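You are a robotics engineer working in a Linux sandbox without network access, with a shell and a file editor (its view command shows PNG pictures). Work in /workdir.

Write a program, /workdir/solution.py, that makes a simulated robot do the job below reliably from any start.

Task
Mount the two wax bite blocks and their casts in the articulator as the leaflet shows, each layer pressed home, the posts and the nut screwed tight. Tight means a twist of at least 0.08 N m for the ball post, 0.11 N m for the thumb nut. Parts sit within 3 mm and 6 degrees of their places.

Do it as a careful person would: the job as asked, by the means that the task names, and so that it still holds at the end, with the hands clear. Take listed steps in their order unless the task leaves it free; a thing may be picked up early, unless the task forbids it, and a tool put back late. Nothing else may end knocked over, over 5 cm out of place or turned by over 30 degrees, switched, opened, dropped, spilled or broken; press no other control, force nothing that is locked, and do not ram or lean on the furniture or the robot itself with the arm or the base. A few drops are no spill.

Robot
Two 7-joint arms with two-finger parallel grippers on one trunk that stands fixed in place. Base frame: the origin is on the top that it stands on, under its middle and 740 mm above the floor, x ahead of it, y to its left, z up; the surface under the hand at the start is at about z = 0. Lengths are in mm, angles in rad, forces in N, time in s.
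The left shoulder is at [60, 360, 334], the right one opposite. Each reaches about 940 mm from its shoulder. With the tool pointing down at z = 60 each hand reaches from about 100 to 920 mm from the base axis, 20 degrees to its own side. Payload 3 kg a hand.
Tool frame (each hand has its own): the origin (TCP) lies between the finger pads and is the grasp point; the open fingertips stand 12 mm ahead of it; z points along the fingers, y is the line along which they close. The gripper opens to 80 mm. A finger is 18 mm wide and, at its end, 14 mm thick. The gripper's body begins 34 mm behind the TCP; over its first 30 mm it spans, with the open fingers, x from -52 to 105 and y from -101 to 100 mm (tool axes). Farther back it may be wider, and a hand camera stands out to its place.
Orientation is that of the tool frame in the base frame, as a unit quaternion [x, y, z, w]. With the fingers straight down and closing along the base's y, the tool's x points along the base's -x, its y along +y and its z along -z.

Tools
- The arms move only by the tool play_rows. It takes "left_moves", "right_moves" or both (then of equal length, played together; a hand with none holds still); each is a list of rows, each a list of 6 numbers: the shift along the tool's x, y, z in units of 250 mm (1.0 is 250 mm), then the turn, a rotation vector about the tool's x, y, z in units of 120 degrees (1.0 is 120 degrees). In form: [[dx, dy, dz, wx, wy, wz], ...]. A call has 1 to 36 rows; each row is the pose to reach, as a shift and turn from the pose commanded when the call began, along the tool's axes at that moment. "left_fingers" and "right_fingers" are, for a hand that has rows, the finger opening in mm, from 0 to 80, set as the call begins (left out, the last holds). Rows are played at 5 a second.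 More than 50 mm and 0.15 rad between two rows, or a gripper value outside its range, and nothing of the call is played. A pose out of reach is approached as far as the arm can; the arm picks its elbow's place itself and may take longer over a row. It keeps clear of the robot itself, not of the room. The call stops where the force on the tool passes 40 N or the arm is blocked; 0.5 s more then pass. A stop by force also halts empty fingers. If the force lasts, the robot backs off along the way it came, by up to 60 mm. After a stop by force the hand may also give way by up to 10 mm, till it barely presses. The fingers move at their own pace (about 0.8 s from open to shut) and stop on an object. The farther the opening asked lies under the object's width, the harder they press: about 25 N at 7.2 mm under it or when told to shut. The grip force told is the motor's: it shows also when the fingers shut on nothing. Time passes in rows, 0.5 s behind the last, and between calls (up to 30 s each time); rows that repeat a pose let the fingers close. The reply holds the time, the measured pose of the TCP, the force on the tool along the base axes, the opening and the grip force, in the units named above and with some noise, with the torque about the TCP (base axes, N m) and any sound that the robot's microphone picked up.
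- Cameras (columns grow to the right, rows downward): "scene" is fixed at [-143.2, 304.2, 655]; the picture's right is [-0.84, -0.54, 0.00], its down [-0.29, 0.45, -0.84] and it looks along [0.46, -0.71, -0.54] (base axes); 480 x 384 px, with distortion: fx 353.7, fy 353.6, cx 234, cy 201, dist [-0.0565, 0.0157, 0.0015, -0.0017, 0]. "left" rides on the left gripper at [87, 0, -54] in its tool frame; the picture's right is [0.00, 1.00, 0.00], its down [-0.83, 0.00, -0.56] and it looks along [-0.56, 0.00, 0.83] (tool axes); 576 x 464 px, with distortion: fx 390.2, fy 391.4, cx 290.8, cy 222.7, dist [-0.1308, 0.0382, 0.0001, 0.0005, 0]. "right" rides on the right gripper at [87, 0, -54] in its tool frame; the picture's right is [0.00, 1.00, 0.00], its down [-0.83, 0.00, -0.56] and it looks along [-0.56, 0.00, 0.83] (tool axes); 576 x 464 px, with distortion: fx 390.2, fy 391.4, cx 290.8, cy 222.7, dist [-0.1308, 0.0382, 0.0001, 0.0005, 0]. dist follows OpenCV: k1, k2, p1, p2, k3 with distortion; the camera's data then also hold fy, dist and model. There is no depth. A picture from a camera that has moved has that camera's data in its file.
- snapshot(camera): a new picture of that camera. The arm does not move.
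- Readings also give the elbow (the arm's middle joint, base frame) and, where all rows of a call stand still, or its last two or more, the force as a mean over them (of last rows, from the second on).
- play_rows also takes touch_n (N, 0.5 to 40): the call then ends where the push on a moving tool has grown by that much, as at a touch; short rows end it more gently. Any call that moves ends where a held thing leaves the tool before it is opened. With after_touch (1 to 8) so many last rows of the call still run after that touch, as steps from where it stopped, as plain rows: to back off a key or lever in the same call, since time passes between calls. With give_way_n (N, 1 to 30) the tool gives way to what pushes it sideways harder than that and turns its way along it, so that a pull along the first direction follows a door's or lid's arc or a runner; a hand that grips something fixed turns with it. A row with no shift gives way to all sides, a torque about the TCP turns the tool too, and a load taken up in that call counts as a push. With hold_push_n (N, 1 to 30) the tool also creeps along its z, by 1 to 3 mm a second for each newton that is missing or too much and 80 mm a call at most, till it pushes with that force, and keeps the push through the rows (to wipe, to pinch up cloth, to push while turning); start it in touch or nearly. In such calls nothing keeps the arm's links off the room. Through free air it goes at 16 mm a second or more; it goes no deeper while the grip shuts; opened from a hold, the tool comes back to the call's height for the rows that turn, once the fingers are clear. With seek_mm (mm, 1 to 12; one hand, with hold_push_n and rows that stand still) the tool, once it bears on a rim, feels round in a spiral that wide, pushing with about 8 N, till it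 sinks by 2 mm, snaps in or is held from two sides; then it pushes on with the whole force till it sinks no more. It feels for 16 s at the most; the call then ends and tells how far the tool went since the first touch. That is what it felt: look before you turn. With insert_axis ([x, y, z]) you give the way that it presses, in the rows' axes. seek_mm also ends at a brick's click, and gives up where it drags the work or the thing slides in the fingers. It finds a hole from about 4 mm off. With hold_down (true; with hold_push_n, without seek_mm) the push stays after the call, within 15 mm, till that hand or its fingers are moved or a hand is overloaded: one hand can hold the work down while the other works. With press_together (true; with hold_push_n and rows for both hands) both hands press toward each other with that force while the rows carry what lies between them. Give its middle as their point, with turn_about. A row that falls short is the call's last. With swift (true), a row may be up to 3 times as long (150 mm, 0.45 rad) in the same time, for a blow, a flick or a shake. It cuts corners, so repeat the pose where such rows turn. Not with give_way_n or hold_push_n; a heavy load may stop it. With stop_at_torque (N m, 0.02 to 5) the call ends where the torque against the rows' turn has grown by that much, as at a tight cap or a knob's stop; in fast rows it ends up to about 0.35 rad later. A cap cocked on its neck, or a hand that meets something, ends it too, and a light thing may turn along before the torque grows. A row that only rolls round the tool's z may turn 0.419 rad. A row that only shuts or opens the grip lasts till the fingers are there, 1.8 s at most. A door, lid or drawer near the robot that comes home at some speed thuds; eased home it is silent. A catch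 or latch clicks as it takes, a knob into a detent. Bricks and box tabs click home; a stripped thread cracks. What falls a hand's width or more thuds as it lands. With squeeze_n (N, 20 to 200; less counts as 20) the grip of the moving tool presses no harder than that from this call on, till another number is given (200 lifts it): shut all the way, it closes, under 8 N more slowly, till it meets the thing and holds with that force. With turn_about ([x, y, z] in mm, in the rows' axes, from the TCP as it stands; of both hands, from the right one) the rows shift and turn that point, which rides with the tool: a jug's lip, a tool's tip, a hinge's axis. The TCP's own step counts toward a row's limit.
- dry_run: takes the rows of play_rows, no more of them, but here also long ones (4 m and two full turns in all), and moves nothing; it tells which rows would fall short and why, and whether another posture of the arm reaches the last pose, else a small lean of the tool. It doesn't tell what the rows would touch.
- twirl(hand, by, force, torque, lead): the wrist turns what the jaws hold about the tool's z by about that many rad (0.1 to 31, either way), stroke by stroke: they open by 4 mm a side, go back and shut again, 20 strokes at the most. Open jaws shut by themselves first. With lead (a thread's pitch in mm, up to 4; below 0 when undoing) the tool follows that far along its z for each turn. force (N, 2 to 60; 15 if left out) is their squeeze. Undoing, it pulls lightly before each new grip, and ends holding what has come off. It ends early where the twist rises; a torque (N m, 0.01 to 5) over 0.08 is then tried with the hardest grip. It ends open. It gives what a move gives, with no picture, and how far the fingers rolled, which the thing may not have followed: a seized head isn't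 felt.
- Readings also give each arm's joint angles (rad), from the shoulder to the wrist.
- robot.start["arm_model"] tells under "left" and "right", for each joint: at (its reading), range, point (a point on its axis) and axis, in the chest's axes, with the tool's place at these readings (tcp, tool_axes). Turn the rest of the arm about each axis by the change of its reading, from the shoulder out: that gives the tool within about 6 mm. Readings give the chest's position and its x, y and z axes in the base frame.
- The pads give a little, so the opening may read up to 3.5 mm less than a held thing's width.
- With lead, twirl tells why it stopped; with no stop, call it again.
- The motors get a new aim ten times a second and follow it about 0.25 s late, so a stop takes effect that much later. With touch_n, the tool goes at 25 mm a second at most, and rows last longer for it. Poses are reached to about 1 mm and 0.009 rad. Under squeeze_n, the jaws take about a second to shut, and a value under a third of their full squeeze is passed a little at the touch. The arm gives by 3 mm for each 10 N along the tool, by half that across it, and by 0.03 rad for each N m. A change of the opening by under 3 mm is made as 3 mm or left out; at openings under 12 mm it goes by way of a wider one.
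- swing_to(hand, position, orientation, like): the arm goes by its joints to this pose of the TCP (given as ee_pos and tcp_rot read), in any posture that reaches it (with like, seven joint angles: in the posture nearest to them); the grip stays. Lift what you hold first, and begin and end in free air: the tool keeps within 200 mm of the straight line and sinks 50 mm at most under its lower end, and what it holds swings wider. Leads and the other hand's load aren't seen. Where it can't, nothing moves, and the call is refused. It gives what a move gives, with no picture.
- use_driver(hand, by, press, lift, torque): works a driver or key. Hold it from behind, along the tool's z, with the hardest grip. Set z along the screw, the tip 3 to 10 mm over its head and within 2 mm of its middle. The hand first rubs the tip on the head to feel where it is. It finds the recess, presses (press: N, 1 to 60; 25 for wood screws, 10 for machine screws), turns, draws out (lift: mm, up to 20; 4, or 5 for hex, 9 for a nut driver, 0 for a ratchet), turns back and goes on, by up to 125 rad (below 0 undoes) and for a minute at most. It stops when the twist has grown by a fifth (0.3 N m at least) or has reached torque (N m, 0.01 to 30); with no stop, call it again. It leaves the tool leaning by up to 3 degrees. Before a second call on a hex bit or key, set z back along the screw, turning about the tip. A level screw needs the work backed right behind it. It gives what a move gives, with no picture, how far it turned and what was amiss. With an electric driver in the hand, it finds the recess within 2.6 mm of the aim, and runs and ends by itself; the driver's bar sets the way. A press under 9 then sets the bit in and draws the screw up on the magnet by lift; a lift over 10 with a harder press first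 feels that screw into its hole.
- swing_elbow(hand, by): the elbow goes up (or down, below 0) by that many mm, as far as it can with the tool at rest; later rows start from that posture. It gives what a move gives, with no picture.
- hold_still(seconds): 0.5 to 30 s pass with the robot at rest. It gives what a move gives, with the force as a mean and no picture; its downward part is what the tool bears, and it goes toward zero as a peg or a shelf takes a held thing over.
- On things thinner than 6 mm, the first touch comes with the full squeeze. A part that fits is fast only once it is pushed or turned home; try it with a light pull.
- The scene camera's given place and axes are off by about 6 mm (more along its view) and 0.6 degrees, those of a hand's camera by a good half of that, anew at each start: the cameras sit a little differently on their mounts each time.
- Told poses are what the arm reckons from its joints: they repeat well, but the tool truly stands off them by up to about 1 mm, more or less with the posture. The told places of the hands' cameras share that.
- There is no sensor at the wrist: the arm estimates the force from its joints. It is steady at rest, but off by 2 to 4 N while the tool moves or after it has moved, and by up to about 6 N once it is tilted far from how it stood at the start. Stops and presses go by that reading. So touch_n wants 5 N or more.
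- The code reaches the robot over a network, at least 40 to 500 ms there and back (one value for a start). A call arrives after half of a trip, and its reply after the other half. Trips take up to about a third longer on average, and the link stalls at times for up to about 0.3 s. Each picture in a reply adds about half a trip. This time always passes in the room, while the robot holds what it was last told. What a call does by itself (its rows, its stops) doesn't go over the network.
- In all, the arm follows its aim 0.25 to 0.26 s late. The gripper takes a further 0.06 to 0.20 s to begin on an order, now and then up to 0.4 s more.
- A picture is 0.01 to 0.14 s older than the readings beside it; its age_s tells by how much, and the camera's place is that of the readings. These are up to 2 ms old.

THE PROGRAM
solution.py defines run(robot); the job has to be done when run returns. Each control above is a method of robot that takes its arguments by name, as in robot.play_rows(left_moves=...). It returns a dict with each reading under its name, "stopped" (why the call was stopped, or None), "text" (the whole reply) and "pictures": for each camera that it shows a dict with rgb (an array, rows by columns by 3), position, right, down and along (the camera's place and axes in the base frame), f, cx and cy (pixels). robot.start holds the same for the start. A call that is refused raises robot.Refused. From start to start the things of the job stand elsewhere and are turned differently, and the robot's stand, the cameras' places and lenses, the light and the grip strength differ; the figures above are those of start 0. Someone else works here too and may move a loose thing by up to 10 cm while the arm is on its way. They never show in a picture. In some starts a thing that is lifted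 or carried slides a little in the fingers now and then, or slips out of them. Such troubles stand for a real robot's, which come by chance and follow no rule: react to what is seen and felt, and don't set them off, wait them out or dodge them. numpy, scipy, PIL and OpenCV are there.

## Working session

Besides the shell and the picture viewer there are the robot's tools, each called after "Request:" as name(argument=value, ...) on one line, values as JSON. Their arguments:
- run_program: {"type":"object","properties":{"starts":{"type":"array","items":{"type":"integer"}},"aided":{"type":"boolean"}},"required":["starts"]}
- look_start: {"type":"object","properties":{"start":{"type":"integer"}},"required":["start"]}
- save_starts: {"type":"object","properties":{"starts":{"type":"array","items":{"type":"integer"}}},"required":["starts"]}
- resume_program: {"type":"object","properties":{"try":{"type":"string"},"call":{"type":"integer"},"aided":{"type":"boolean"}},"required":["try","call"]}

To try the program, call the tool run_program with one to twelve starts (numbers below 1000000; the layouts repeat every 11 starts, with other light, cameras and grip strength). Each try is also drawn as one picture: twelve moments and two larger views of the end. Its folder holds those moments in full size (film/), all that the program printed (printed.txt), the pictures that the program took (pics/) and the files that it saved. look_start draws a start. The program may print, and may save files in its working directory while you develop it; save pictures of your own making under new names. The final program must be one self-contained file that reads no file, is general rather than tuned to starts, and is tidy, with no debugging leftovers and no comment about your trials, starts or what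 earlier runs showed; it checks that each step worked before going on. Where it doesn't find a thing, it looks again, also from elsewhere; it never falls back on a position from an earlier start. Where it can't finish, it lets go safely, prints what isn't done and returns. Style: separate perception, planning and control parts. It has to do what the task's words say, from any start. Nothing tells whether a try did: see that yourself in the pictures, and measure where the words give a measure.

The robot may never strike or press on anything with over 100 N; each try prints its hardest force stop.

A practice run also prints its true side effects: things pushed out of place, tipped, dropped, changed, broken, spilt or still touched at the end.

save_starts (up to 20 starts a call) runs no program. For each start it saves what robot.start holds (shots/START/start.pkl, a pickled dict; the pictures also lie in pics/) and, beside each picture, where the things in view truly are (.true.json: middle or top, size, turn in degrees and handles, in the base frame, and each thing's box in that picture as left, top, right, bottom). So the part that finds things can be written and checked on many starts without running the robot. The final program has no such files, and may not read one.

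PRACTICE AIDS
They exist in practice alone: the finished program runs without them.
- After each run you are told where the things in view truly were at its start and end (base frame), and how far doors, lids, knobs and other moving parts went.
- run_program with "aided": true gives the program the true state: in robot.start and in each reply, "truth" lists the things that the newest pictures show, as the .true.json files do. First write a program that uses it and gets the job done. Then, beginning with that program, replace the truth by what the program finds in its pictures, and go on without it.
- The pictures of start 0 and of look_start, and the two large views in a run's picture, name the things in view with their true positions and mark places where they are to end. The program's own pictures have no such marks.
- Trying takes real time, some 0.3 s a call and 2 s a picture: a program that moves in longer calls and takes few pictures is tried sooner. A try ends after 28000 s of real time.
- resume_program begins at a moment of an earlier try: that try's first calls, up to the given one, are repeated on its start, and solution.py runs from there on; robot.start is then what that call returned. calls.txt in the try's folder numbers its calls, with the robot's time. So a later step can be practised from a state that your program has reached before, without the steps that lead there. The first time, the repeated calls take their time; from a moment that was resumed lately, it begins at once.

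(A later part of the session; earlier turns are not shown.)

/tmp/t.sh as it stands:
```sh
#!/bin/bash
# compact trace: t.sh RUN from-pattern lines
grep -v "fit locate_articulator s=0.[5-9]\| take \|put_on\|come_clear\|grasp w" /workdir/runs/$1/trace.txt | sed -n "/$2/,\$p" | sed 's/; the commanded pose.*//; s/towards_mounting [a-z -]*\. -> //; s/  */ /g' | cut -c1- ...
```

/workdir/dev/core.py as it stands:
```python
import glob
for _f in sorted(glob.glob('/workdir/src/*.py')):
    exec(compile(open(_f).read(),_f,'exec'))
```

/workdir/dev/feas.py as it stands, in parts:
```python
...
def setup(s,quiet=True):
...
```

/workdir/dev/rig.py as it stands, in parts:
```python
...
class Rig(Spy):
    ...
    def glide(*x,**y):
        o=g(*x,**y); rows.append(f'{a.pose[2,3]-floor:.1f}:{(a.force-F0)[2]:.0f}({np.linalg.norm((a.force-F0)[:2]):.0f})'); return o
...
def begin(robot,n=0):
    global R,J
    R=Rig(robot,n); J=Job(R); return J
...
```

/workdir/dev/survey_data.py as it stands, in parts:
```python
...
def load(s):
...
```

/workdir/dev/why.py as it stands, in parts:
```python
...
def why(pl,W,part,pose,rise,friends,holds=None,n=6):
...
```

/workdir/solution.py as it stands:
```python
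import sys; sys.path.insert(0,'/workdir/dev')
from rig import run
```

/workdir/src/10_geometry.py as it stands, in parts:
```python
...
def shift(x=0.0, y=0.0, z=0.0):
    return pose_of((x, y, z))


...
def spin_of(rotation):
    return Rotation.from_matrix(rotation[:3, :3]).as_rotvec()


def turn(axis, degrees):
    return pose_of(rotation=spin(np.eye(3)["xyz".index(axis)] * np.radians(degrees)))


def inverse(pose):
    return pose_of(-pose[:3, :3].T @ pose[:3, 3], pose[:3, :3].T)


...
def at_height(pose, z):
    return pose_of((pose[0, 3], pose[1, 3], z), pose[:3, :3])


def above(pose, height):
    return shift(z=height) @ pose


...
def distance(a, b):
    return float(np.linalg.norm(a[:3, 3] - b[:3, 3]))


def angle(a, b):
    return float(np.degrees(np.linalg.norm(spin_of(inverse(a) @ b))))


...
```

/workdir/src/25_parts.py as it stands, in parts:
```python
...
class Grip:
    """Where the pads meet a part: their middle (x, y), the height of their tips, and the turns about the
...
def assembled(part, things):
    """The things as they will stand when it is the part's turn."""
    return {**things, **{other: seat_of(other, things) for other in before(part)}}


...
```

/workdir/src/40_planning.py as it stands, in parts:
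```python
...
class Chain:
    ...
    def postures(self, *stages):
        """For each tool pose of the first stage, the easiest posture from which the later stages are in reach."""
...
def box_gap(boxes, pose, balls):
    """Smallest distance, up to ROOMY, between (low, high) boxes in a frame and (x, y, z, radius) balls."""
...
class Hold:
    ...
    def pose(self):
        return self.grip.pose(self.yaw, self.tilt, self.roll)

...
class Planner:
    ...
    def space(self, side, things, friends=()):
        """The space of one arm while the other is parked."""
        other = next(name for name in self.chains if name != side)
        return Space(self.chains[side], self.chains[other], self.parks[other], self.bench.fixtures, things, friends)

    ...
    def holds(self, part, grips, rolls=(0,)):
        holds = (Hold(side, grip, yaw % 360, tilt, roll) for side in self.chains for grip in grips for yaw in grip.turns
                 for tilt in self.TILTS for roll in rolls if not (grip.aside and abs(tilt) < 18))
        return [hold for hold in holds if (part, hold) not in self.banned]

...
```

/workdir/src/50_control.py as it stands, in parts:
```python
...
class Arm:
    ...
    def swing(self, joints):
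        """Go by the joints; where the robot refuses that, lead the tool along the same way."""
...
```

View /tmp/a.png

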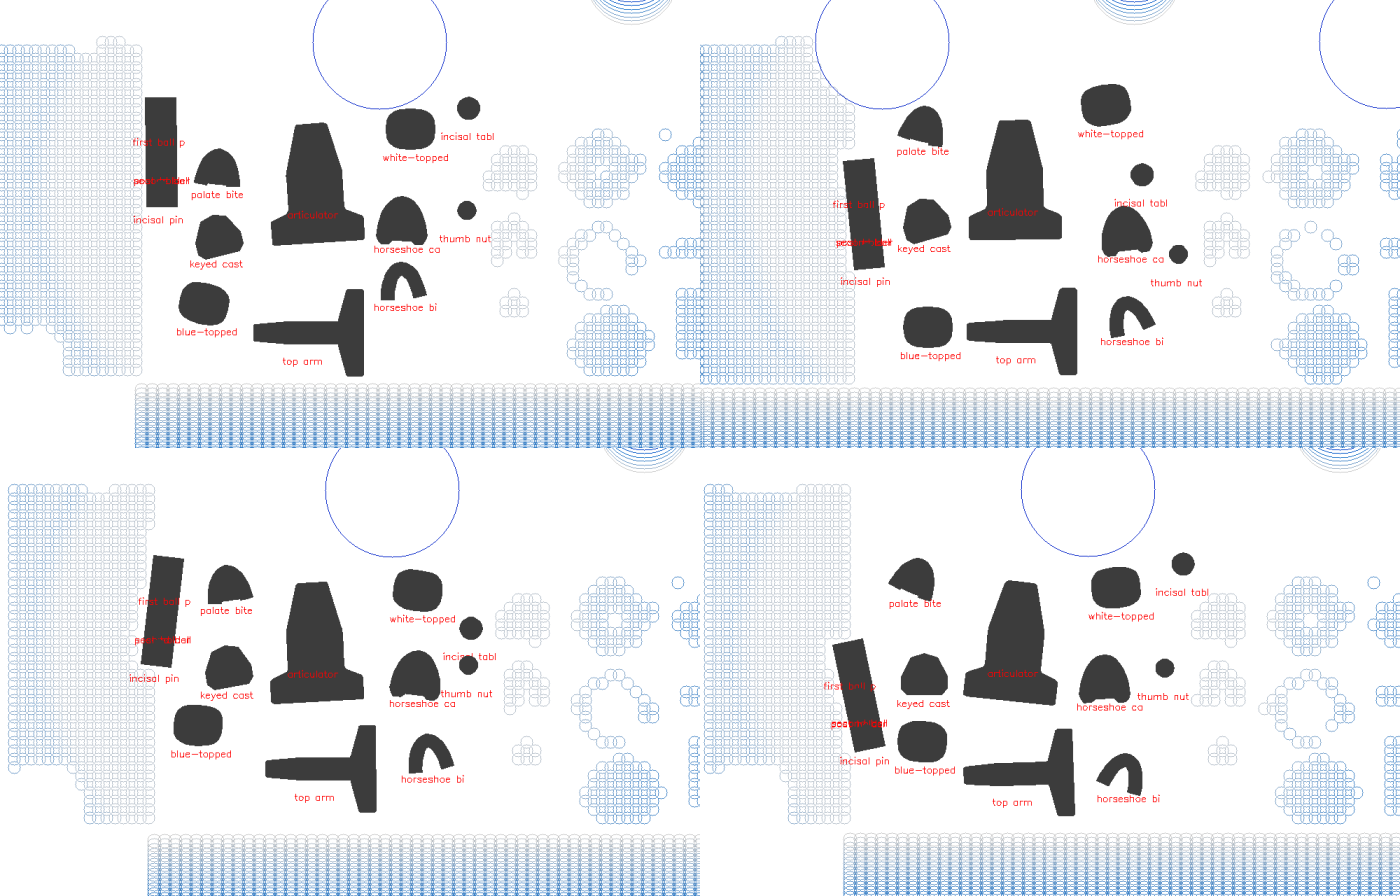

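```bash
cd /workdir; python - <<'E'
import pickle,numpy as np
st=pickle.load(open('shots/0/start.pkl','rb'))
np.set_printoptions(precision=3,suppress=True,linewidth=200)
for s in('left','right'):
    m=st['arm_model'][s]; print(s); 
    for k,v in m.items(): print(k,np.array(v))
E
grep -n "dry\|refused" runs/0[23]*/trace.txt | cut -c1-330 | head -30
```

```text
left
at [ 0.608  0.392  0.085  1.627 -0.037  1.125  0.703]
range [[-2.862  2.862]
 [-1.728  1.728]
 [-2.862  2.862]
 [ 0.105  3.037]
 [-2.862  2.862]
 [-0.576  3.124]
 [-3.648  2.077]]
point [[ 60.  360.    0. ]
 [ 60.  360.    0. ]
 [159.  291.1 292.1]
 [217.4 242.  260.7]
 [511.   -2.4 169.4]
 [511.   -2.4 169.4]
 [578.2 -59.1  62.4]]
axis [[ 0.     0.    -1.   ]
 [ 0.571  0.821  0.   ]
 [-0.313  0.218 -0.924]
 [ 0.633  0.773 -0.032]
 [-0.689  0.583  0.431]
 [ 0.646  0.763  0.001]
 [-0.    -0.001  1.   ]]
slides [False False False False False False False]
tcp [578.2 -59.  -37.6]
tool_axes [[-1.    -0.001 -0.   ]
 [-0.001  1.     0.001]
 [ 0.     0.001 -1.   ]]
right
at [-1.53  -0.386 -0.019  2.476 -0.008  1.052 -1.544]
range [[-2.862  2.862]
 [-1.728  1.728]
 [-2.862  2.862]
 [ 0.105  3.037]
 [-2.862  2.862]
 [-0.576  3.124]
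 [-3.648  2.077]]
point [[  60.  -360.     0. ]
 [  60.  -360.     0. ]
 [  55.2 -241.2  292.8]
 [  56.7 -317.6  323.8]
 [  66.3 -691.8  204.9]
 [  66.3 -691.8  204.9]
 [  68.8 -779.7   97.8]]
axis [[ 0.     0.     1.   ]
 [ 0.999  0.041  0.   ]
 [-0.015  0.376  0.926]
 [ 1.     0.023  0.007]
 [ 0.024 -0.868 -0.496]
 [ 1.     0.027  0.   ]
 [ 0.     0.001 -1.   ]]
slides [False False False False False False False]
tcp [  68.8 -779.6   -2.2]
tool_axes [[-1.    -0.    -0.   ]
 [-0.     1.     0.001]
 [ 0.     0.001 -1.   ]]
runs/032_start22/trace.txt:50:[152 351s]    ! dry right hand would fall short: row 1 (row 1: the arm would meet the robot's body; short by 66.0 mm and 0.0 rad; no clear posture reaches the last pose from here; it does with the tool turned by [0.209, 0.017, -0.157] rad about the base axes)
runs/032_start23/trace.txt:228:[577 1383s]    ! refused swing_to: it found no way there; nothing moved
runs/032_start23/trace.txt:229:[578 1383s]    ! dry left hand would fall short: row 1, 2, 3, 4, 5, 6, 7, 8 (row 1: the arm would meet the other arm; short by 12.0 mm and 0.0 rad; another posture of the arm reaches the last pose)
runs/032_start24/trace.txt:71:[170 327s]    ! refused swing_to: it found no way there; nothing moved
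runs/032_start24/trace.txt:72:[177 340s]    ! dry left hand would fall short: row 1 (row 1: the arm would meet the robot's body; short by 73.0 mm and 0.0 rad; another posture of the arm reaches the last pose)
```

```bash
cd /workdir; sed -n 66,80p runs/032_start24/trace.txt | cut -c1-250; sed -n 166,180p runs/032_start24/calls.txt | cut -c1-420; echo; sed -n 148,154p runs/032_start22/calls.txt | cut -c1-420; cat > /tmp/d.py <<'E'
import sys; sys.path.insert(0,'/workdir/dev')
from why import *
pl,W=setup(11); p=LEAFLET[0]; W[BASE]=shift(403,-470)@turn('z',-91); W[TOP_ARM]=shift(440,-250)@turn('z',-135)
why(pl,W,p,W[p],50,[p],pl.holds(p,p.grips),14)
print(); why(pl,{p:W[p]},p,W[p],50,[p],pl.holds(p,p.grips),14)
pl,W=setup(13); p=LEAFLET[3]; W=assembled(p,W); print('L2 palate take'); why(pl,W,p,W[p],50,[p],pl.holds(p,p.grips),14)
E
python /tmp/d.py
```

```text
[152 294s] set_down [160.  -50.    0.  -73.9   0. ] l w58 y0 t10 r0
[157 301s]      fit measure_held s=0.81 n=415 d=[-0.6  0.3 -0.6 -0.1 -0.1  0.2]
[165 314s]    press over floor 7.1:-0(1) 5.8:-1(2) 4.6:-1(1) 3.7:2(0) 3.7:2(0) 3.7:4(0) 3.8:11(4)
[168 321s] towards_mounting palate bite block . -> <palate bite block 2.9 l w62 y270 t-26 r0 > l w62 y270 t-26 r0 @[ 254.7 -170.4   74.   -89.6    0.2]>
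[168 321s] take palate bite block l w62 y270 t-26 r0
[170 327s]    ! refused swing_to: it found no way there; nothing moved
[177 340s]    ! dry left hand would fall short: row 1 (row 1: the arm would meet the robot's body; short by 73.0 mm and 0.0 rad; another posture of the arm reaches the last pose)
[177 340s] SETBACK the left arm cannot go down there
[177 340s] come_clear
[178 343s] survey (white-topped plate, horseshoe cast, horseshoe bite block)
[193 365s] ===== palate bite block
[193 365s] towards_mounting palate bite block . -> <palate bite block inf - > - @None>
[193 365s] SETBACK there is no room to take the palate bite block and put it on
[193 365s] come_clear
[193 365s] survey (white-topped plate, horseshoe cast, horseshoe bite block)
166 315.6 s play_rows
167 317.7 s play_rows
168 321.1 s play_rows
169 326.7 s play_rows
170 327.2 s dry_run
171 329.4 s play_rows
172 331.5 s play_rows
173 333.7 s play_rows
174 335.8 s play_rows
175 339.5 s play_rows
176 339.7 s dry_run
177 342.9 s play_rows
178 344.6 s play_rows
179 346.6 s play_rows
180 350.4 s swing_to

148 328.2 s play_rows
149 346.6 s swing_to
150 349.7 s swing_to
151 350.9 s play_rows
152 351.0 s dry_run
153 354.1 s play_rows
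154 356.5 s swing_to
   r w72 y120 t47 r0      strain 1.5 H body 6, floor 12, F incisal table 15
   l w72 y300 t-26 r0     strain 0.2 H thumb nut 5, arm 10, H body 14
   r w68 y145 t47 r0      strain 2.3 H body 3, H horseshoe cast 5, floor 12
   r w70 y90 t47 r0       strain 1.7 H body 3, floor 12, H horseshoe cast 13
   l w70 y270 t-20 r0     strain 0.1 H body -1, H horseshoe cast 0, arm 0
   l w72 y300 t-20 r0     strain 0.1 arm -1, H body 1, H thumb nut 16
   l w72 y120 t47 r0      strain 0.2 H body -1, floor 12, F incisal table 15
   l w68 y325 t-20 r0     strain 0.1 arm -3, H body -1, H clutter 4
   l w68 y145 t47 r0      strain 0.3 H body -3, H horseshoe cast 5, floor 12
   l w70 y90 t47 r0       strain 0.2 H body -3, floor 12, H horseshoe cast 13
   l w72 y60 t40 r0       strain 0.8 H body -6, floor 20, H articulator base 24
   l w70 y270 t-26 r0     strain 0.1 H horseshoe cast -6, H body 9, floor 15
   l w68 y325 t-14 r0     strain 0.1 H body -7, arm -4, H clutter 15
   l w68 y325 t-26 r0     strain 0.2 H clutter -8, arm -2, H body 5

   l w72 y300 t-26 r0     strain 0.2 arm 10, H body 14, floor 15
   l w70 y270 t-26 r0     strain 0.1 H body 9, floor 15, arm 17
   r w72 y120 t47 r0      strain 1.5 H body 6, floor 12, H white-topped plate 21
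   r w68 y145 t47 r0      strain 2.3 H body 3, floor 12, H white-topped plate 18
   r w70 y90 t47 r0       strain 1.7 H body 3, floor 12, H clutter 14
   l w70 y270 t-20 r0     strain 0.1 H body -1, arm 0, H trunk 24
   l w72 y300 t-20 r0     strain 0.1 arm -1, H body 1, H trunk 24
   l w72 y120 t47 r0      strain 0.2 H body -1, floor 12, H white-topped plate 21
   l w68 y325 t-20 r0     strain 0.1 arm -3, H body -1, H clutter 4
   l w68 y145 t47 r0      strain 0.3 H body -3, floor 12, H white-topped plate 18
   l w70 y90 t47 r0       strain 0.2 H body -3, floor 12, H clutter 14
   l w72 y60 t40 r0       strain 0.8 H body -6, floor 20, H trunk 24
   l w68 y325 t-14 r0     strain 0.1 H body -7, arm -4, H clutter 15
   l w68 y325 t-26 r0     strain 0.2 H clutter -8, arm -2, H body 5
L2 palate take
   l w62 y270 t-20 r0     strain 0.1 arm 1, H keyed cast 6, H body 8
   l w62 y270 t-26 r0     strain 0.1 H keyed cast -5, H post holder 9, H first ball post 11
   l w51 y180 t47 r0      strain 1.5 arm -5, H body -0, H horseshoe bite block 0
   l w51 y180 t40 r0      strain 1.4 H body -7, arm 9, H keyed cast 12
   l w65 y304 t-14 r0     strain 0.1 arm -8, H first ball post -8, H body -2
   r w65 y124 t47 r0      strain 1.4 H first ball post -9, H post holder -3, H horseshoe bite block -1
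   l w65 y124 t47 r0      strain 0.2 H first ball post -9, H post holder -3, H horseshoe bite block -1
   l w51 y0 t-26 r0       strain 0.2 H body -9, arm -2, H horseshoe cast 2
   l w65 y304 t-26 r0     strain 0.1 H first ball post -10, H keyed cast -5, F post holder 5
   l w65 y304 t-20 r0     strain 0.1 H first ball post -10, arm 1, H keyed cast 6
   l w65 y124 t40 r0      strain 0.2 H body -11, H first ball post -10, H post holder 1
   l w62 y270 t-14 r0     strain 0.1 arm -11, H body 1, H keyed cast 15
   l w51 y180 t33 r0      strain 1.4 H body -12, H keyed cast 17, H articulator base 24
   l w51 y0 t-20 r0       strain 0.1 H body -13, H horseshoe cast 1, H horseshoe bite block 4
```

```bash
cd /workdir; cat > dev/e7.py <<'E'
import sys; sys.path.insert(0,'/workdir/dev')
import rig
from rig import *
def run(robot):
    j=begin(robot); n=int(os.getcwd().split('start')[-1])//11%4
    for arm in sorted(j.arms.values(), key=lambda arm: -arm.pose[0, 3]):
        arm.glide(at_height(arm.pose, max(arm.pose[2, 3], 380))); arm.swing(j.planner.parks[arm.side])
    side,face=('left','right')[n%2],n//2; a=j.arms[side]; out=[]; t0=time.time()
    G=Grip((0,0,4),(),70,80)
    for phi in((0,20,40,60,80) if side=='left' else (-40,0,20,40,60,80)):
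      for dy in(-40,-20,0,20,40):
        for tilt in ((-10,-20,-26),(33,40,47))[face]:
          for r in(125,145,165):
            yaw=phi+dy+(180,0)[face]
            T=shift(60+r*np.cos(np.radians(phi)),-360+r*np.sin(np.radians(phi)))@G.pose(yaw,tilt)
            S=shift(60+380*np.cos(np.radians(phi)),-360+380*np.sin(np.radians(phi)),250)@G.pose(yaw,0)
            if side=='left': S=shift(330,-120,250)@G.pose(yaw,0)
            if angle(a.pose,S)>5 or distance(a.pose,S)>5:
                q,c=a.chain.postures(S)
                if not np.isfinite(c[0]): continue
                try: a.swing(q[0])
                except Setback as e: print(e); continue
            away=shift(60*np.cos(np.radians(phi)),60*np.sin(np.radians(phi)),90)
            tg=[away@T]+[above(T,z) for z in range(80,-1,-10)]
            steps=[inverse(a.pose)@p for p in tg]
            rows=[[*map(float, s[:3, 3] / 250), *map(float, spin_of(s) / np.radians(120))] for s in steps]
            try: t=rig.R.dry_run(**{side+'_moves':rows})['text']
            except robot.Refused as e: t='refused '+str(e)
            out.append(dict(side=side,phi=phi,dy=dy,tilt=tilt,r=r,T=T,q=a.joints,text=t))
    pickle.dump(out,open('dry.pkl','wb')); print(len(out),time.time()-t0)
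E
echo "import sys; sys.path.insert(0,'/workdir/dev')
from e7 import run" > solution.py
```

```text
(no output)
```

Request:
run_program(starts=[0,11,22,33])

```text
start 0: the program ran to its end; ended at 131 s after 254 calls; force stops 0; side effects: none; picture: runs/033_start0/film.png
truly, at the start (base frame, mm): articulator base middle [262.0, -453.0, 12.0], turned -86.0 degrees; articulator top arm middle [475.0, -462.0, 9.0], turned 0.0 degrees; incisal pin middle [270.0, -672.0, 69.0], turned -90.0 degrees; white-topped mounting plate middle [184.0, -316.0, 13.0], turned -89.0 degrees; horseshoe master cast middle [315.0, -329.0, 14.0], turned -90.0 degrees; horseshoe bite block middle [400.0, -329.0, 10.0], turned -84.0 degrees; palate bite block middle [239.0, -591.0, 10.0], turned -95.0 degrees; keyed master cast middle [336.0, -592.0, 13.0], turned -76.0 degrees; blue-topped mounting plate middle [434.0, -611.0, 19.0], turned -103.0 degrees; ball post middle [163.0, -673.0, 64.0], turned 90.0 degrees; ball post middle [218.0, -672.0, 64.0], turned 90.0 degrees; incisal table middle [155.0, -234.0, 7.0], turned 80.0 degrees; thumb nut middle [301.0, -236.0, 8.0], turned 99.0 degrees; flasking leaflet middle [642.0, 145.0, 133.0], turned -90.0 degrees; flask lid middle [490.0, -30.0, 6.0], turned -90.0 degrees; clamp spring middle [491.0, 90.0, 21.0], turned -90.0 degrees
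truly, at the end (base frame, mm): articulator base middle [262.0, -453.0, 12.0], turned -86.0 degrees; articulator top arm middle [475.0, -462.0, 9.0], turned 0.0 degrees; incisal pin middle [270.0, -672.0, 69.0], turned -90.0 degrees; white-topped mounting plate middle [184.0, -316.0, 13.0], turned -89.0 degrees; horseshoe master cast middle [315.0, -329.0, 14.0], turned -90.0 degrees; horseshoe bite block middle [400.0, -329.0, 10.0], turned -84.0 degrees; palate bite block middle [239.0, -591.0, 10.0], turned -95.0 degrees; keyed master cast middle [336.0, -592.0, 13.0], turned -76.0 degrees; blue-topped mounting plate middle [434.0, -611.0, 19.0], turned -103.0 degrees; ball post middle [218.0, -672.0, 64.0], turned 90.0 degrees; incisal table middle [155.0, -234.0, 7.0], turned 80.0 degrees; thumb nut middle [301.0, -236.0, 8.0], turned 99.0 degrees; waxed lower denture middle [341.0, -170.0, 11.0], turned -84.0 degrees; flask ring middle [372.0, -45.0, 23.0], turned -93.0 degrees; blue stone cast middle [244.0, -170.0, 11.0], turned -95.0 degrees; flask bottom middle [245.0, -45.0, 15.0], turned -86.0 degrees
225 111.94908404350281

start 11: the program ran to its end; ended at 113 s after 304 calls; force stops 0; side effects: none; picture: runs/033_start11/film.png
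truly, at the start (base frame, mm): articulator base middle [262.0, -453.0, 12.0], turned -86.0 degrees; articulator top arm middle [475.0, -462.0, 9.0], turned 0.0 degrees; incisal pin middle [270.0, -672.0, 69.0], turned -90.0 degrees; white-topped mounting plate middle [184.0, -316.0, 13.0], turned -89.0 degrees; horseshoe master cast middle [315.0, -329.0, 14.0], turned -90.0 degrees; horseshoe bite block middle [400.0, -329.0, 10.0], turned -84.0 degrees; palate bite block middle [239.0, -591.0, 10.0], turned -95.0 degrees; keyed master cast middle [336.0, -592.0, 13.0], turned -76.0 degrees; blue-topped mounting plate middle [434.0, -611.0, 19.0], turned -103.0 degrees; ball post middle [163.0, -673.0, 64.0], turned 90.0 degrees; ball post middle [218.0, -672.0, 64.0], turned 90.0 degrees; incisal table middle [155.0, -234.0, 7.0], turned 80.0 degrees; thumb nut middle [301.0, -236.0, 8.0], turned 99.0 degrees; flasking leaflet middle [642.0, 145.0, 133.0], turned -90.0 degrees; flask lid middle [490.0, -30.0, 6.0], turned -90.0 degrees; bite leaflet middle [642.0, -460.0, 133.0], turned -90.0 degrees
truly, at the end (base frame, mm): articulator base middle [262.0, -453.0, 12.0], turned -86.0 degrees; articulator top arm middle [475.0, -462.0, 9.0], turned 0.0 degrees; incisal pin middle [270.0, -672.0, 69.0], turned -90.0 degrees; white-topped mounting plate middle [184.0, -316.0, 13.0], turned -89.0 degrees; horseshoe master cast middle [315.0, -329.0, 14.0], turned -90.0 degrees; horseshoe bite block middle [400.0, -329.0, 10.0], turned -84.0 degrees; palate bite block middle [239.0, -591.0, 10.0], turned -95.0 degrees; keyed master cast middle [336.0, -592.0, 13.0], turned -76.0 degrees; blue-topped mounting plate middle [434.0, -611.0, 19.0], turned -103.0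 degrees; ball post middle [163.0, -673.0, 64.0], turned 90.0 degrees; ball post middle [218.0, -672.0, 64.0], turned 90.0 degrees; incisal table middle [155.0, -234.0, 7.0], turned 80.0 degrees; thumb nut middle [301.0, -236.0, 8.0], turned 99.0 degrees; flask bottom middle [245.0, -45.0, 15.0], turned -86.0 degrees; flask clamp middle [250.0, 145.0, 96.0], turned -90.0 degrees; blue stone cast middle [244.0, -170.0, 11.0], turned -95.0 degrees
270 112.39368224143982

start 22: the program ran to its end; ended at 89 s after 224 calls; force stops 0; side effects: none; picture: runs/033_start22/film.png
truly, at the start (base frame, mm): articulator base middle [262.0, -453.0, 12.0], turned -86.0 degrees; articulator top arm middle [475.0, -462.0, 9.0], turned 0.0 degrees; incisal pin middle [270.0, -672.0, 69.0], turned -90.0 degrees; white-topped mounting plate middle [184.0, -316.0, 13.0], turned -89.0 degrees; horseshoe master cast middle [315.0, -329.0, 14.0], turned -90.0 degrees; horseshoe bite block middle [400.0, -329.0, 10.0], turned -84.0 degrees; palate bite block middle [239.0, -591.0, 10.0], turned -95.0 degrees; keyed master cast middle [336.0, -592.0, 13.0], turned -76.0 degrees; blue-topped mounting plate middle [434.0, -611.0, 19.0], turned -103.0 degrees; ball post middle [163.0, -673.0, 64.0], turned 90.0 degrees; ball post middle [218.0, -672.0, 64.0], turned 90.0 degrees; incisal table middle [155.0, -234.0, 7.0], turned 80.0 degrees; thumb nut middle [301.0, -236.0, 8.0], turned 99.0 degrees; flask lid middle [490.0, -30.0, 6.0], turned -90.0 degrees; flasking leaflet middle [642.0, 145.0, 133.0], turned -90.0 degrees; clamp spring middle [491.0, 90.0, 21.0], turned -90.0 degrees
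truly, at the end (base frame, mm): articulator base middle [262.0, -453.0, 12.0], turned -86.0 degrees; articulator top arm middle [475.0, -462.0, 9.0], turned 0.0 degrees; incisal pin middle [270.0, -672.0, 69.0], turned -90.0 degrees; white-topped mounting plate middle [184.0, -316.0, 13.0], turned -89.0 degrees; horseshoe master cast middle [315.0, -329.0, 14.0], turned -90.0 degrees; horseshoe bite block middle [400.0, -329.0, 10.0], turned -84.0 degrees; palate bite block middle [239.0, -591.0, 10.0], turned -95.0 degrees; keyed master cast middle [336.0, -592.0, 13.0], turned -76.0 degrees; blue-topped mounting plate middle [434.0, -611.0, 19.0], turned -103.0 degrees; ball post middle [163.0, -673.0, 64.0], turned 90.0 degrees; ball post middle [218.0, -672.0, 64.0], turned 90.0 degrees; incisal table middle [155.0, -234.0, 7.0], turned 80.0 degrees; thumb nut middle [301.0, -236.0, 8.0], turned 99.0 degrees; waxed lower denture middle [341.0, -170.0, 11.0], turned -84.0 degrees; flask ring middle [372.0, -45.0, 23.0], turned -93.0 degrees; blue stone cast middle [244.0, -170.0, 11.0], turned -95.0 degrees
198 83.78544235229492

start 33: the program ran to its end; ended at 84 s after 304 calls; force stops 0; side effects: none; picture: runs/033_start33/film.png
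truly, at the start (base frame, mm): articulator base middle [262.0, -453.0, 12.0], turned -86.0 degrees; articulator top arm middle [475.0, -462.0, 9.0], turned 0.0 degrees; incisal pin middle [270.0, -672.0, 69.0], turned -90.0 degrees; horseshoe master cast middle [315.0, -329.0, 14.0], turned -90.0 degrees; horseshoe bite block middle [400.0, -329.0, 10.0], turned -84.0 degrees; palate bite block middle [239.0, -591.0, 10.0], turned -95.0 degrees; keyed master cast middle [336.0, -592.0, 13.0], turned -76.0 degrees; blue-topped mounting plate middle [434.0, -611.0, 19.0], turned -103.0 degrees; ball post middle [163.0, -673.0, 64.0], turned 90.0 degrees; ball post middle [218.0, -672.0, 64.0], turned 90.0 degrees; incisal table middle [155.0, -234.0, 7.0], turned 80.0 degrees; thumb nut middle [301.0, -236.0, 8.0], turned 99.0 degrees; flasking leaflet middle [642.0, 145.0, 133.0], turned -90.0 degrees; flask lid middle [490.0, -30.0, 6.0], turned -90.0 degrees; clamp spring middle [491.0, 90.0, 21.0], turned -90.0 degrees; wing nut middle [439.0, 90.0, 19.0], turned -90.0 degrees
truly, at the end (base frame, mm): articulator base middle [262.0, -453.0, 12.0], turned -86.0 degrees; articulator top arm middle [475.0, -462.0, 9.0], turned 0.0 degrees; incisal pin middle [270.0, -672.0, 69.0], turned -90.0 degrees; white-topped mounting plate middle [184.0, -316.0, 13.0], turned -89.0 degrees; horseshoe master cast middle [315.0, -329.0, 14.0], turned -90.0 degrees; horseshoe bite block middle [400.0, -329.0, 10.0], turned -84.0 degrees; palate bite block middle [239.0, -591.0, 10.0], turned -95.0 degrees; keyed master cast middle [336.0, -592.0, 13.0], turned -76.0 degrees; blue-topped mounting plate middle [434.0, -611.0, 19.0], turned -103.0 degrees; ball post middle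 [163.0, -673.0, 64.0], turned 90.0 degrees; ball post middle [218.0, -672.0, 64.0], turned 90.0 degrees; incisal table middle [155.0, -234.0, 7.0], turned 80.0 degrees; thumb nut middle [301.0, -236.0, 8.0], turned 99.0 degrees; flask bottom middle [245.0, -45.0, 15.0], turned -86.0 degrees; flask clamp middle [250.0, 145.0, 96.0], turned -90.0 degrees; blue stone cast middle [244.0, -170.0, 11.0], turned -95.0 degrees
270 92.51540875434875
```

```bash
cd /workdir; cat > /tmp/d.py <<'E'
import sys; sys.path.insert(0,'/workdir/dev')
from why import *
import re
pl,W=setup(11)
for s in(0,11,22,33):
    D=pickle.load(open(f'runs/033_start{s}/dry.pkl','rb')); print('==',D[0]['side'],D[0]['tilt'])
    print(D[0]['text']); print(D[40]['text'])
    rows={}
    for d in D:
        t=d['text']; m=re.search(r'fall short: row ([\d, ]+)\(',t)
        if not m: c='ok '
        else:
            r=[int(x) for x in m.group(1).replace(',',' ').split()]
            why_='B' if "robot's body" in t else 'O' if 'other arm' in t else 'I' if 'itself' in t else 'R'
            c=f"{why_}{r[0]}"+('' if 10 in r else 'k')+('+' if 'another posture' in t else '')
        sp=pl.space(d['side'],{}); g=box_gap(HAND_BOXES,d['T'],sp.columns)
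        rows.setdefault((d['phi'],d['dy']),[]).append(f'{c:4s}{g:3.0f}')
    for k,v in rows.items(): print(f'{k[0]:3d} {k[1]:3d}',' | '.join(' '.join(v[i:i+3]) for i in(0,3,6)))
E
python /tmp/d.py
```

```text
== left -10
left hand would fall short: row 2, 3, 4, 5, 6, 7, 8, 9, 10 (row 2: the arm would meet the other arm; short by 30.0 mm and 0.0 rad; no clear posture reaches the last pose from here)
every row is in reach
  0 -40 O2  -15 O2k+  2 ok   17 | B2   -7 R1k+ 10 R1k+ 24 | R1   -3 R1   15 R1   24
  0 -20 B2  -17 B2    3 ok   23 | B3   -7 ok   13 ok   24 | B4   -1 ok   19 R1k+ 24
  0   0 B2  -13 B3k   6 ok   24 | B3   -3 ok   17 ok   24 | B4    4 ok   24 ok   24
  0  20 B2  -17 B2    3 ok   23 | B3   -7 ok   13 ok   24 | O2   -1 ok   19 ok   24
  0  40 B2  -17 B2   -2 ok   14 | B2   -7 ok   10 ok   24 | O2   -3 ok   15 ok   24
 20 -40 B2  -15 B3k   2 ok   17 | O2   -7 ok   10 ok   24 | B2   -3 ok   15 ok   24
 20 -20 B2  -17 B2    3 ok   23 | B3   -7 ok   13 ok   24 | O3   -1 ok   19 ok   24
 20   0 B2  -13 B2    6 ok   24 | B3   -3 ok   17 ok   24 | B4    4 ok   24 ok   24
 20  20 B2  -17 B2    3 ok   23 | B3   -7 ok   13 ok   24 | B4   -1 ok   19 ok   24
 20  40 B2  -17 B2   -2 ok   14 | B2   -7 ok   10 ok   24 | B2   -3 ok   15 ok   24
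 40 -40 B2  -15 B2    2 ok   17 | B2   -7 ok   10 ok   24 | O2   -3 ok   15 ok   24
 40 -20 B2  -17 B2    3 ok   23 | B3   -7 ok   13 ok   24 | B3   -1 ok   19 ok   24
 40   0 B2  -13 O2    6 ok   24 | B3   -3 ok   17 ok   24 | B4    4 ok   24 ok   24
 40  20 O2  -17 O2    3 ok   23 | B3   -7 ok   13 ok   24 | B3   -1 ok   19 ok   24
 40  40 B2  -17 B2   -2 ok   14 | B2   -7 ok   10 ok   24 | B2   -3 ok   15 ok   24
 60 -40 O2  -14 O2    2 ok   17 | B2   -7 ok   10 ok   24 | O2   -3 ok   15 ok   24
 60 -20 B2  -17 B2    3 ok   23 | B3   -7 ok   13 ok   24 | B3   -1 ok   19 ok   24
 60   0 B2  -13 B3    7 ok   24 | B3   -3 ok   17 ok   24 | O2    4 ok   24 ok   24
 60  20 B2  -17 B2    3 ok   23 | B3   -7 ok   13 ok   24 | B3   -1 ok   19 ok   24
 60  40 O2  -17 B3   -2 ok   14 | B2   -7 ok   10 ok   24 | B2   -3 ok   15 ok   24
 80 -40 O2  -14 O2    2 ok   17 | B2   -7 ok   10 ok   24 | O2   -2 ok   15 ok   24
 80 -20 O2  -17 B3    3 ok   23 | B3   -7 ok   13 ok   24 | B3   -1 ok   19 ok   24
 80   0 O2  -13 ok    7 ok   24 | B3   -3 ok   17 ok   24 | B4    4 ok   24 ok   24
 80  20 O2  -17 O2    3 ok   23 | B3   -7 ok   13 ok   24 | B4   -1 ok   19 ok   24
 80  40 O2  -17 O2   -1 ok   14 | B2   -7 B6+  10 ok   24 | B2   -2 ok   15 ok   24
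== right -10
right hand would fall short: row 1, 2, 3, 4, 5, 6, 7, 8, 9, 10 (row 1: joint 2, 4 at its end (1 is at the shoulder); short by 63.0 mm and 0.052 rad; no clear posture reaches the last pose from here; it does with the tool turned by [0.157, 0.209, 0.035] rad about the base axes)
right hand would fall short: row 1, 2, 3, 4, 5, 6, 7, 8, 9, 10 (row 1: the arm would meet the robot's body; short by 20.0 mm and 0.035 rad; another posture of the arm reaches the last pose)
-40 -40 R1   -9 R1+   8 R1+  23 | R1   -1 R2+  16 R2+  24 | R2    3 R2+  21 R2k+ 24
-40 -20 R1  -11 R1+   9 R1+  24 | R1   -1 R2+  19 R2+  24 | R2+   5 R2+  24 R2k+ 24
-40   0 B1   -7 B1+  13 B1+  24 | B1    3 B1+  23 R2+  24 | B2+  10 B2+  24 B2+  24
-40  20 B1  -11 B1+   9 B1+  24 | B1   -1 B2+  19 B2+  24 | B2    5 B2+  24 B2+  24
-40  40 B1  -11 B1    4 B1+  20 | B1   -1 B1+  16 B2+  24 | B1    3 B2+  21 B2+  24
  0 -40 B1   -9 B1+   8 B1+  23 | B1   -1 B2+  16 B2+  24 | R2    3 R2+  21 R2k+ 24
  0 -20 B1  -11 B1    9 R1+  24 | R1   -1 R2+  19 R2+  24 | R2    5 R2+  24 R2k+ 24
  0   0 B1   -7 B1+  12 B1+  24 | B1    3 B2+  23 R2+  24 | B2   10 B2+  24 B2+  24
  0  20 B1  -11 B1    9 B1+  24 | B1   -1 B2+  19 B2+  24 | B2    5 B2+  24 B2+  24
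  0  40 B1  -11 B1    4 B1+  20 | B1   -1 B1+  16 B2+  24 | B1    3 B2+  21 B2+  24
 20 -40 B1   -9 B1    8 R1+  23 | B1   -1 B2+  16 B2+  24 | B2    3 B2+  21 B2k+ 24
 20 -20 R1  -11 R1    9 R1+  24 | R1   -1 R2+  19 R2+  24 | R2    5 R2+  24 R2k+ 24
 20   0 B1   -7 B1   12 B1+  24 | B1    3 B2+  23 B2+  24 | B2   10 B2+  24 B2+  24
 20  20 B1  -11 B1    9 B1+  24 | B1   -1 B2+  19 R2+  24 | B2    5 B2+  24 B2+  24
 20  40 B1  -11 B1    4 B1+  20 | B1   -1 B1+  16 B2+  24 | B1    3 B2+  21 B2+  24
 40 -40 R1   -9 R1    8 R1+  23 | R1   -1 R2+  16 R2+  24 | R2    3 R2+  21 R2k+ 24
 40 -20 R1  -11 R1    9 R1+  24 | R1   -1 R2+  19 R2+  24 | R2    5 R2+  24 R2k+ 24
 40   0 B1   -7 B1   12 B1+  24 | B1    3 B2+  23 R2+  24 | B2   10 B2+  24 B2+  24
 40  20 B1  -11 B1    9 B1+  24 | B1   -1 B1+  19 R2+  24 | B2    5 B2+  24 B2+  24
 40  40 B1  -11 B1    4 B1+  20 | B1   -1 B1+  16 B2+  24 | B1    3 B2+  21 B2+  24
 60 -40 R1   -8 R1    8 R1+  23 | R1   -1 R2+  16 R2+  24 | R2    3 R2+  21 R2k+ 24
 60 -20 R1  -11 R1    9 R1+  24 | R1   -1 R2+  19 R2+  24 | R2    5 R2+  24 R2k+ 24
 60   0 B1   -7 B1   13 B1+  24 | B1    3 B2+  23 B2+  24 | B2   10 B2+  24 B2+  24
 60  20 B1  -11 B1    9 B1+  24 | B1   -1 B1+  19 R2+  24 | B2    5 B2+  24 B2+  24
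 60  40 B1  -11 B1    4 B1+  20 | B1   -1 B1+  16 B2+  24 | B1    3 B2+  21 B2+  24
 80 -40 R1   -8 R1    8 R1+  23 | R1   -1 R2+  16 R2+  24 | R2    4 R2+  21 R2k+ 24
 80 -20 R1  -11 R1    9 R1+  24 | R1   -1 R2+  19 R2+  24 | R2    5 R2+  24 R2k+ 24
 80   0 B1   -7 B1   13 R1+  24 | R1    3 B2+  23 R2+  24 | B2   10 B2+  24 B2+  24
 80  20 B1  -11 B1    9 B1+  24 | B1   -1 B2+  19 R2+  24 | B2    5 B2+  24 B2+  24
 80  40 B1  -11 B1    5 B1+  20 | B1   -1 B1   16 B2+  24 | B1    4 B2+  21 B2+  24
== left 33
left hand would fall short: row 1, 2, 3, 4, 5, 6, 7, 8, 9, 10 (row 1: the arm is stretched; short by 42.0 mm and 0.087 rad; no clear posture reaches the last pose from here)
every row is in reach
  0 -40 R1  -25 R1   -6 R1   13 | R1  -18 R1    2 R1   22 | R1   -9 R1   11 R1   24
  0 -20 R1  -35 R1  -15 R1    5 | R1  -23 R1   -3 R1   17 | R1  -10 R1   10 R1   24
  0   0 B7  -33 B7  -13 ok    7 | B7  -19 ok    1 ok   21 | B8   -6 R1k+ 14 R1k+ 24
  0  20 B7  -35 B7  -15 ok    5 | B7  -23 ok   -3 ok   17 | B8  -10 ok   10 ok   24
  0  40 B2  -25 ok   -6 ok   13 | B2  -18 ok    2 ok   22 | B2   -9 ok   11 ok   24
 20 -40 B2  -25 B7   -6 ok   13 | B2  -18 ok    2 ok   22 | B2   -9 ok   11 ok   24
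 20 -20 B7  -35 B7  -15 ok    5 | B7  -23 ok   -3 ok   17 | B8  -10 ok   10 ok   24
 20   0 B7  -33 B7  -13 ok    7 | B7  -19 ok    1 ok   21 | B8   -6 ok   14 ok   24
 20  20 B7  -35 B7  -15 ok    5 | B7  -23 ok   -3 ok   17 | B8  -10 ok   10 ok   24
 20  40 O2  -25 O2   -6 ok   13 | B2  -18 ok    2 ok   22 | B2   -9 ok   11 ok   24
 40 -40 B2  -25 B7   -6 ok   13 | B2  -18 ok    2 ok   22 | B2   -9 ok   11 ok   24
 40 -20 B7  -35 B7  -15 ok    5 | B7  -23 B7   -3 ok   17 | B8  -10 ok   10 ok   24
 40   0 B7  -33 B7  -13 ok    7 | B7  -19 ok    1 ok   21 | B8   -6 ok   14 ok   24
 40  20 O2  -35 O2  -15 ok    5 | O2  -23 ok   -3 ok   17 | B7  -10 ok   10 ok   24
 60 -40 O2  -25 B7   -6 ok   13 | B2  -18 ok    2 ok   22 | B2   -9 ok   11 ok   24
 60 -20 B7  -35 B7  -15 ok    5 | B7  -23 ok   -3 ok   17 | B8  -10 ok   10 ok   24
 60   0 O2  -33 O2  -13 ok    7 | O2  -19 ok    1 ok   21 | B8   -6 ok   14 ok   24
 60  40 B2  -25 B7   -6 ok   13 | B2  -18 ok    2 ok   22 | B2   -9 ok   11 ok   24
 80 -40 B2  -25 B7   -6 ok   13 | O2  -18 ok    2 ok   22 | B2   -9 ok   11 ok   24
 80 -20 O2  -35 O2  -15 B5k+  5 | O2  -23 O2+  -3 ok   17 | B8  -10 ok   10 ok   24
 80  20 B7  -35 B7  -15 ok    5 | B7  -23 ok   -3 ok   17 | B8  -10 ok   10 ok   24
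 80  40 B2  -25 B7   -6 ok   13 | B2  -18 ok    2 ok   22 | B1   -9 B1   11 B1   24
== right 33
right hand would fall short: row 2, 3, 4, 5, 6, 7, 8, 9, 10 (row 2: joint 2, 4 at its end (1 is at the shoulder); short by 17.0 mm and 0.0 rad; no clear posture reaches the last pose from here; it does with the tool turned by [0.157, 0.192, 0.105] rad about the base axes)
every row is in reach
-40 -40 R2  -19 ok   -0 ok   19 | B2  -12 ok    8 ok   24 | R2   -3 ok   17 ok   24
-40 -20 R2  -29 B7   -9 ok   11 | B7  -17 ok    3 ok   23 | B8   -4 ok   16 ok   24
-40   0 R2  -27 B7   -7 ok   13 | B7  -13 ok    7 ok   24 | ok    0 ok   20 ok   24
-40  20 R2  -29 B7   -9 ok   11 | B7  -17 ok    3 ok   23 | B8   -4 ok   16 ok   24
-40  40 B2  -19 R2k+ -0 ok   19 | B2  -12 ok    8 ok   24 | B2+  -3 ok   17 ok   24
  0 -40 R2  -19 B7   -0 ok   19 | B2  -12 ok    8 ok   24 | B2   -3 ok   17 ok   24
  0 -20 B2  -29 B7   -9 ok   11 | B7  -17 ok    3 ok   23 | B8   -4 ok   16 ok   24
  0   0 B2  -27 B7   -7 ok   13 | B7  -13 ok    7 ok   24 | B8    0 ok   20 ok   24
  0  20 B2  -29 B2   -9 ok   11 | B7  -17 ok    3 ok   23 | B8   -4 ok   16 ok   24
  0  40 B2  -19 B2+  -0 ok   19 | B2  -12 ok    8 ok   24 | B2   -3 ok   17 ok   24
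 20 -40 B2  -19 B2   -0 ok   19 | B2  -12 ok    8 ok   24 | B2   -3 ok   17 ok   24
 20 -20 B2  -29 B7   -9 ok   11 | B7  -17 ok    3 ok   23 | B8   -4 ok   16 ok   24
 20   0 B2  -27 B7   -7 ok   13 | B7  -13 ok    7 ok   24 | B8    0 ok   20 ok   24
 20  20 R2  -29 B7   -9 ok   11 | B3  -17 B8k   3 ok   23 | B3   -4 ok   16 ok   24
 20  40 R2  -19 B7   -0 ok   19 | B2  -12 ok    8 ok   24 | B2   -3 ok   17 ok   24
 40 -40 B2  -19 B2   -0 ok   19 | B2  -12 ok    8 ok   24 | B2   -3 ok   17 ok   24
 40 -20 R2  -29 B7   -9 ok   11 | B7  -17 B8    3 ok   23 | B8   -4 ok   16 ok   24
 40   0 R2  -27 B7   -7 ok   13 | B7  -13 ok    7 ok   24 | B8    0 ok   20 ok   24
 40  20 R2  -29 B7   -9 ok   11 | B6  -17 B7    3 ok   23 | B8   -4 ok   16 ok   24
 40  40 R2  -19 B7   -0 ok   19 | B2  -12 ok    8 ok   24 | B2   -3 ok   17 ok   24
 60 -40 R2  -19 B7   -0 ok   19 | B2  -12 ok    8 ok   24 | B2   -3 ok   17 ok   24
 60 -20 R2  -29 B7   -9 ok   11 | B7  -17 B7    3 ok   23 | B7   -4 ok   16 ok   24
 60   0 R2  -27 B7   -7 ok   13 | B7  -13 ok    7 ok   24 | B8    0 ok   20 ok   24
 60  20 R2  -29 B7   -9 ok   11 | B7  -17 B7    3 ok   23 | B8   -4 ok   16 ok   24
 60  40 R2  -19 B7   -0 ok   19 | B2  -12 ok    8 ok   24 | B2   -3 ok   17 ok   24
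 80 -40 R2  -19 B7   -0 ok   19 | B2  -12 ok    8 ok   24 | B2   -3 ok   17 ok   24
 80 -20 R2  -29 B7   -9 ok   11 | B3  -17 ok    3 ok   23 | B3   -4 ok   16 ok   24
 80   0 R2  -27 B7   -7 ok   13 | B7  -13 ok    7 ok   24 | B8    0 ok   20 ok   24
 80  20 R2  -29 B7   -9 ok   11 | B7  -17 B8+   3 ok   23 | B8   -4 ok   16 ok   24
 80  40 R2  -19 R2   -0 ok   19 | B2  -12 B3+   8 B2+  24 | B1   -3 B1   17 B1   24
```

```bash
cd /workdir; /tmp/t.sh 032_start27 "===== top arm" 70 300
```

```text
[368 848s] ===== top arm
[368 848s] <top arm 3.4 r w32 y90 t-7 r-7 > r w32 y90 t-7 r-7 @[ 309.1 -145.2 119.2 -89.1 0.4]>
[375 862s] fit locate s=0.97 n=560 d=[-0.7 -0.1 -0.7 0.1 0. 0.1]
[385 882s] fit measure_held s=0.91 n=528 d=[-0.4 -1.1 -0. 0. -0.1 0.4]
[396 896s] press over floor 7.4:0(1) 6.8:0(1) 5.3:1(1) 3.9:0(1) 3.2:1(1) 1.5:0(0) 0.0:1(1) -0.7:1(1)
[400 901s] ! heard: pop
[400 901s] press over floor 6.4:3(1) 6.3:4(1) 6.2:7(1)
[401 903s] lower [ 331.5 -144.4 141.6 -94.7 170. ] -> 3.22
[404 907s] fit locate s=0.89 n=538 d=[ 1.5 0.8 -3.5 0.3 0.2 1. ]
[404 907s] off_seat . top arm -> [0.9 0.4 0.2 0.5 0.4]
[404 907s] push_home top arm
[404 907s] push top arm . -> l w0 y0 t0 r0
[409 915s] fit locate s=0.85 n=745 d=[-0.9 -0.1 0.1 -0.1 -0.1 -0.1]
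[409 915s] off_seat . top arm -> [0.9 0.3 0.4 0.4 0.6]
[426 939s] press over floor 14.5:0(1) 13.7:-0(1) 12.3:-1(0) 10.9:-2(1) 10.6:2(2) 10.6:5(4) 10.6:6(2) 10.6:10(3) 10.6:12(2) 10.5:16(3) 10.5:17(1) 10.5:20(1) 10.5:22(2) 10.5:26(1) 10.5:28(1) 10.5:31(2)
[428 942s] fit locate s=0.87 n=781 d=[-1.1 -0.1 0.3 0.1 0. -0.3]
[428 942s] off_seat . top arm -> [-0.4 -0.3 0.7 0.1 1.1]
[428 942s] TRUE whip 0,-0,-0 y0 | horc 0,-0,-0 y0 | horb -0,-0,-1 y-1 | palb -1,-0,-0 y-1 | keyc -1,1,-0 y0 | blup -1,1,-1 y-1 | posp 0,0,-0 | posp 0,-0,-0 | inct -0,-0,-0 | topa -1,1,-1 y0
[428 942s] ===== thumb nut
[428 942s] <thumb nut 0.0 l w26 y270 t0 r0 > l w26 y120 t0 r0 @[ 309.6 -145.4 136.1 -89.2 1.1]>
[433 954s] fit locate s=0.96 n=148 d=[ 0.2 0.4 -0. 0. 0. -0. ]
[442 973s] fit measure_held s=0.88 n=173 d=[ 0.4 -0.2 -0.2 0.1 0.6 1.5]
[450 984s] press over floor 12.2:1(1) 9.6:-1(2) 9.5:1(2) 9.5:4(2) 9.6:6(2)
[451 985s] lower [ 310.1 -144.5 152.7 153.2 178.4] -> 6.61
[454 990s] fit locate s=0.94 n=148 d=[ 0.4 -0.2 -0. 0.9 -0.2 -0. ]
[454 990s] off_seat . thumb nut -> [ -0.1 -0.1 6.7 -151.7 2.9]
[454 990s] tighten thumb nut
[454 990s] turning thumb nut . -> (l w26 y120 t0 r0, 90)
[456 990s] fit locate s=0.94 n=148 d=[-0.3 0. 1.1 -0.8 -0.1 -0. ]
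[456 990s] off_seat . thumb nut -> [-0.1 -0.2 6.9 0. 7. ]
[507 1277s] ! fingers rolled: 0.75 | strokes: 2 | stopped: the twist at the wrist rose to the torque asked for
[509 1280s] fit locate s=0.90 n=148 d=[-1.3 -0.8 -6.9 -2.1 0.2 -0. ]
[509 1280s] off_seat . thumb nut -> [-0.9 -0.1 0.6 1. 17.1]
[509 1280s] TRUE whip 0,-0,-0 y0 | horc 0,-0,-0 y0 | horb -2,-0,-1 y-6 | palb -2,-0,-0 y-6 | keyc -2,0,-0 y-5 | blup -2,0,-1 y-6 | posp 0,0,-0 | posp 0,-0,-0 | inct -0,-0,-0 | topa -1,1,-1 y-1 | thun -2,0,-1
[509 1280s] ===== incisal pin
[509 1280s] <incisal pin 0.1 l w14 y180 t-7 r0 > l w14 y200 t-7 r0 @[ 239.8 -145.3 26.4 -90.1 8.5]>
[513 1293s] fit locate s=0.87 n=138 d=[ 2.4 0.3 -0.1 0.3 -1. 0. ]
[522 1311s] fit measure_held s=0.77 n=211 d=[ 2.3 -0.1 -2.3 -0.2 -0.1 -0.3]
[522 1311s] fit locate s=0.48 n=367 d=[-0.1 1. 0. 0. 0. -0.7]
[525 1317s] ! heard: pop, pop | stopped in row 3 (left hand): the force on the tool changed by as much as was asked
[526 1318s] ! heard: snap, snap
[526 1318s] press over floor 8.7:3(0)
[527 1319s] ! heard: snap | stopped in row 3 (left hand): the force on the tool changed by as much as was asked
[535 1329s] press over floor 8.0:0(1) 7.0:1(1) 5.8:1(2) 4.8:2(0) 3.7:1(0) 2.5:2(0) 1.5:2(0) -0.1:2(1)
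[536 1337s] ! stopped in row 35 (left hand): the force on the tool changed by as much as was asked
[539 1341s] press over floor 7.9:0(0) 7.6:3(3) 7.3:5(3)
[540 1342s] lower [ 228.7 -140.4 145.9 74.3 154. ] -> 4.29
[541 1343s] ! heard: pop
[543 1346s] fit locate_articulator s=0.27 n=1491 d=[-2.6 -2.5 0.6 0. -0. -0.4]
[543 1346s] SETBACK the articulator is not where it was
[544 1350s] survey (white-topped plate, horseshoe cast, horseshoe bite block, palate bite block, keyed cast, blue-topped plate, first ball post, second ball post, incisal table, top arm, thumb nut)
[559 1373s] SETBACK not found: the articulator base
[573 1395s] ===== incisal pin
[573 1395s] TRUE whip 0,-0,-0 y0 | horc 0,-0,-0 y0 | horb -1,-0,-1 y-3 | palb -1,-0,-0 y-4 | keyc 0,1,-0 y-4 | blup 0,-0,-1 y-5 | posp 0,0,-0 | posp 0,-0,-0 | inct -0,-0,-0 | topa 1,0,-1 y0 | thun 0,-0,-1 | incp -8,-15,-2
```

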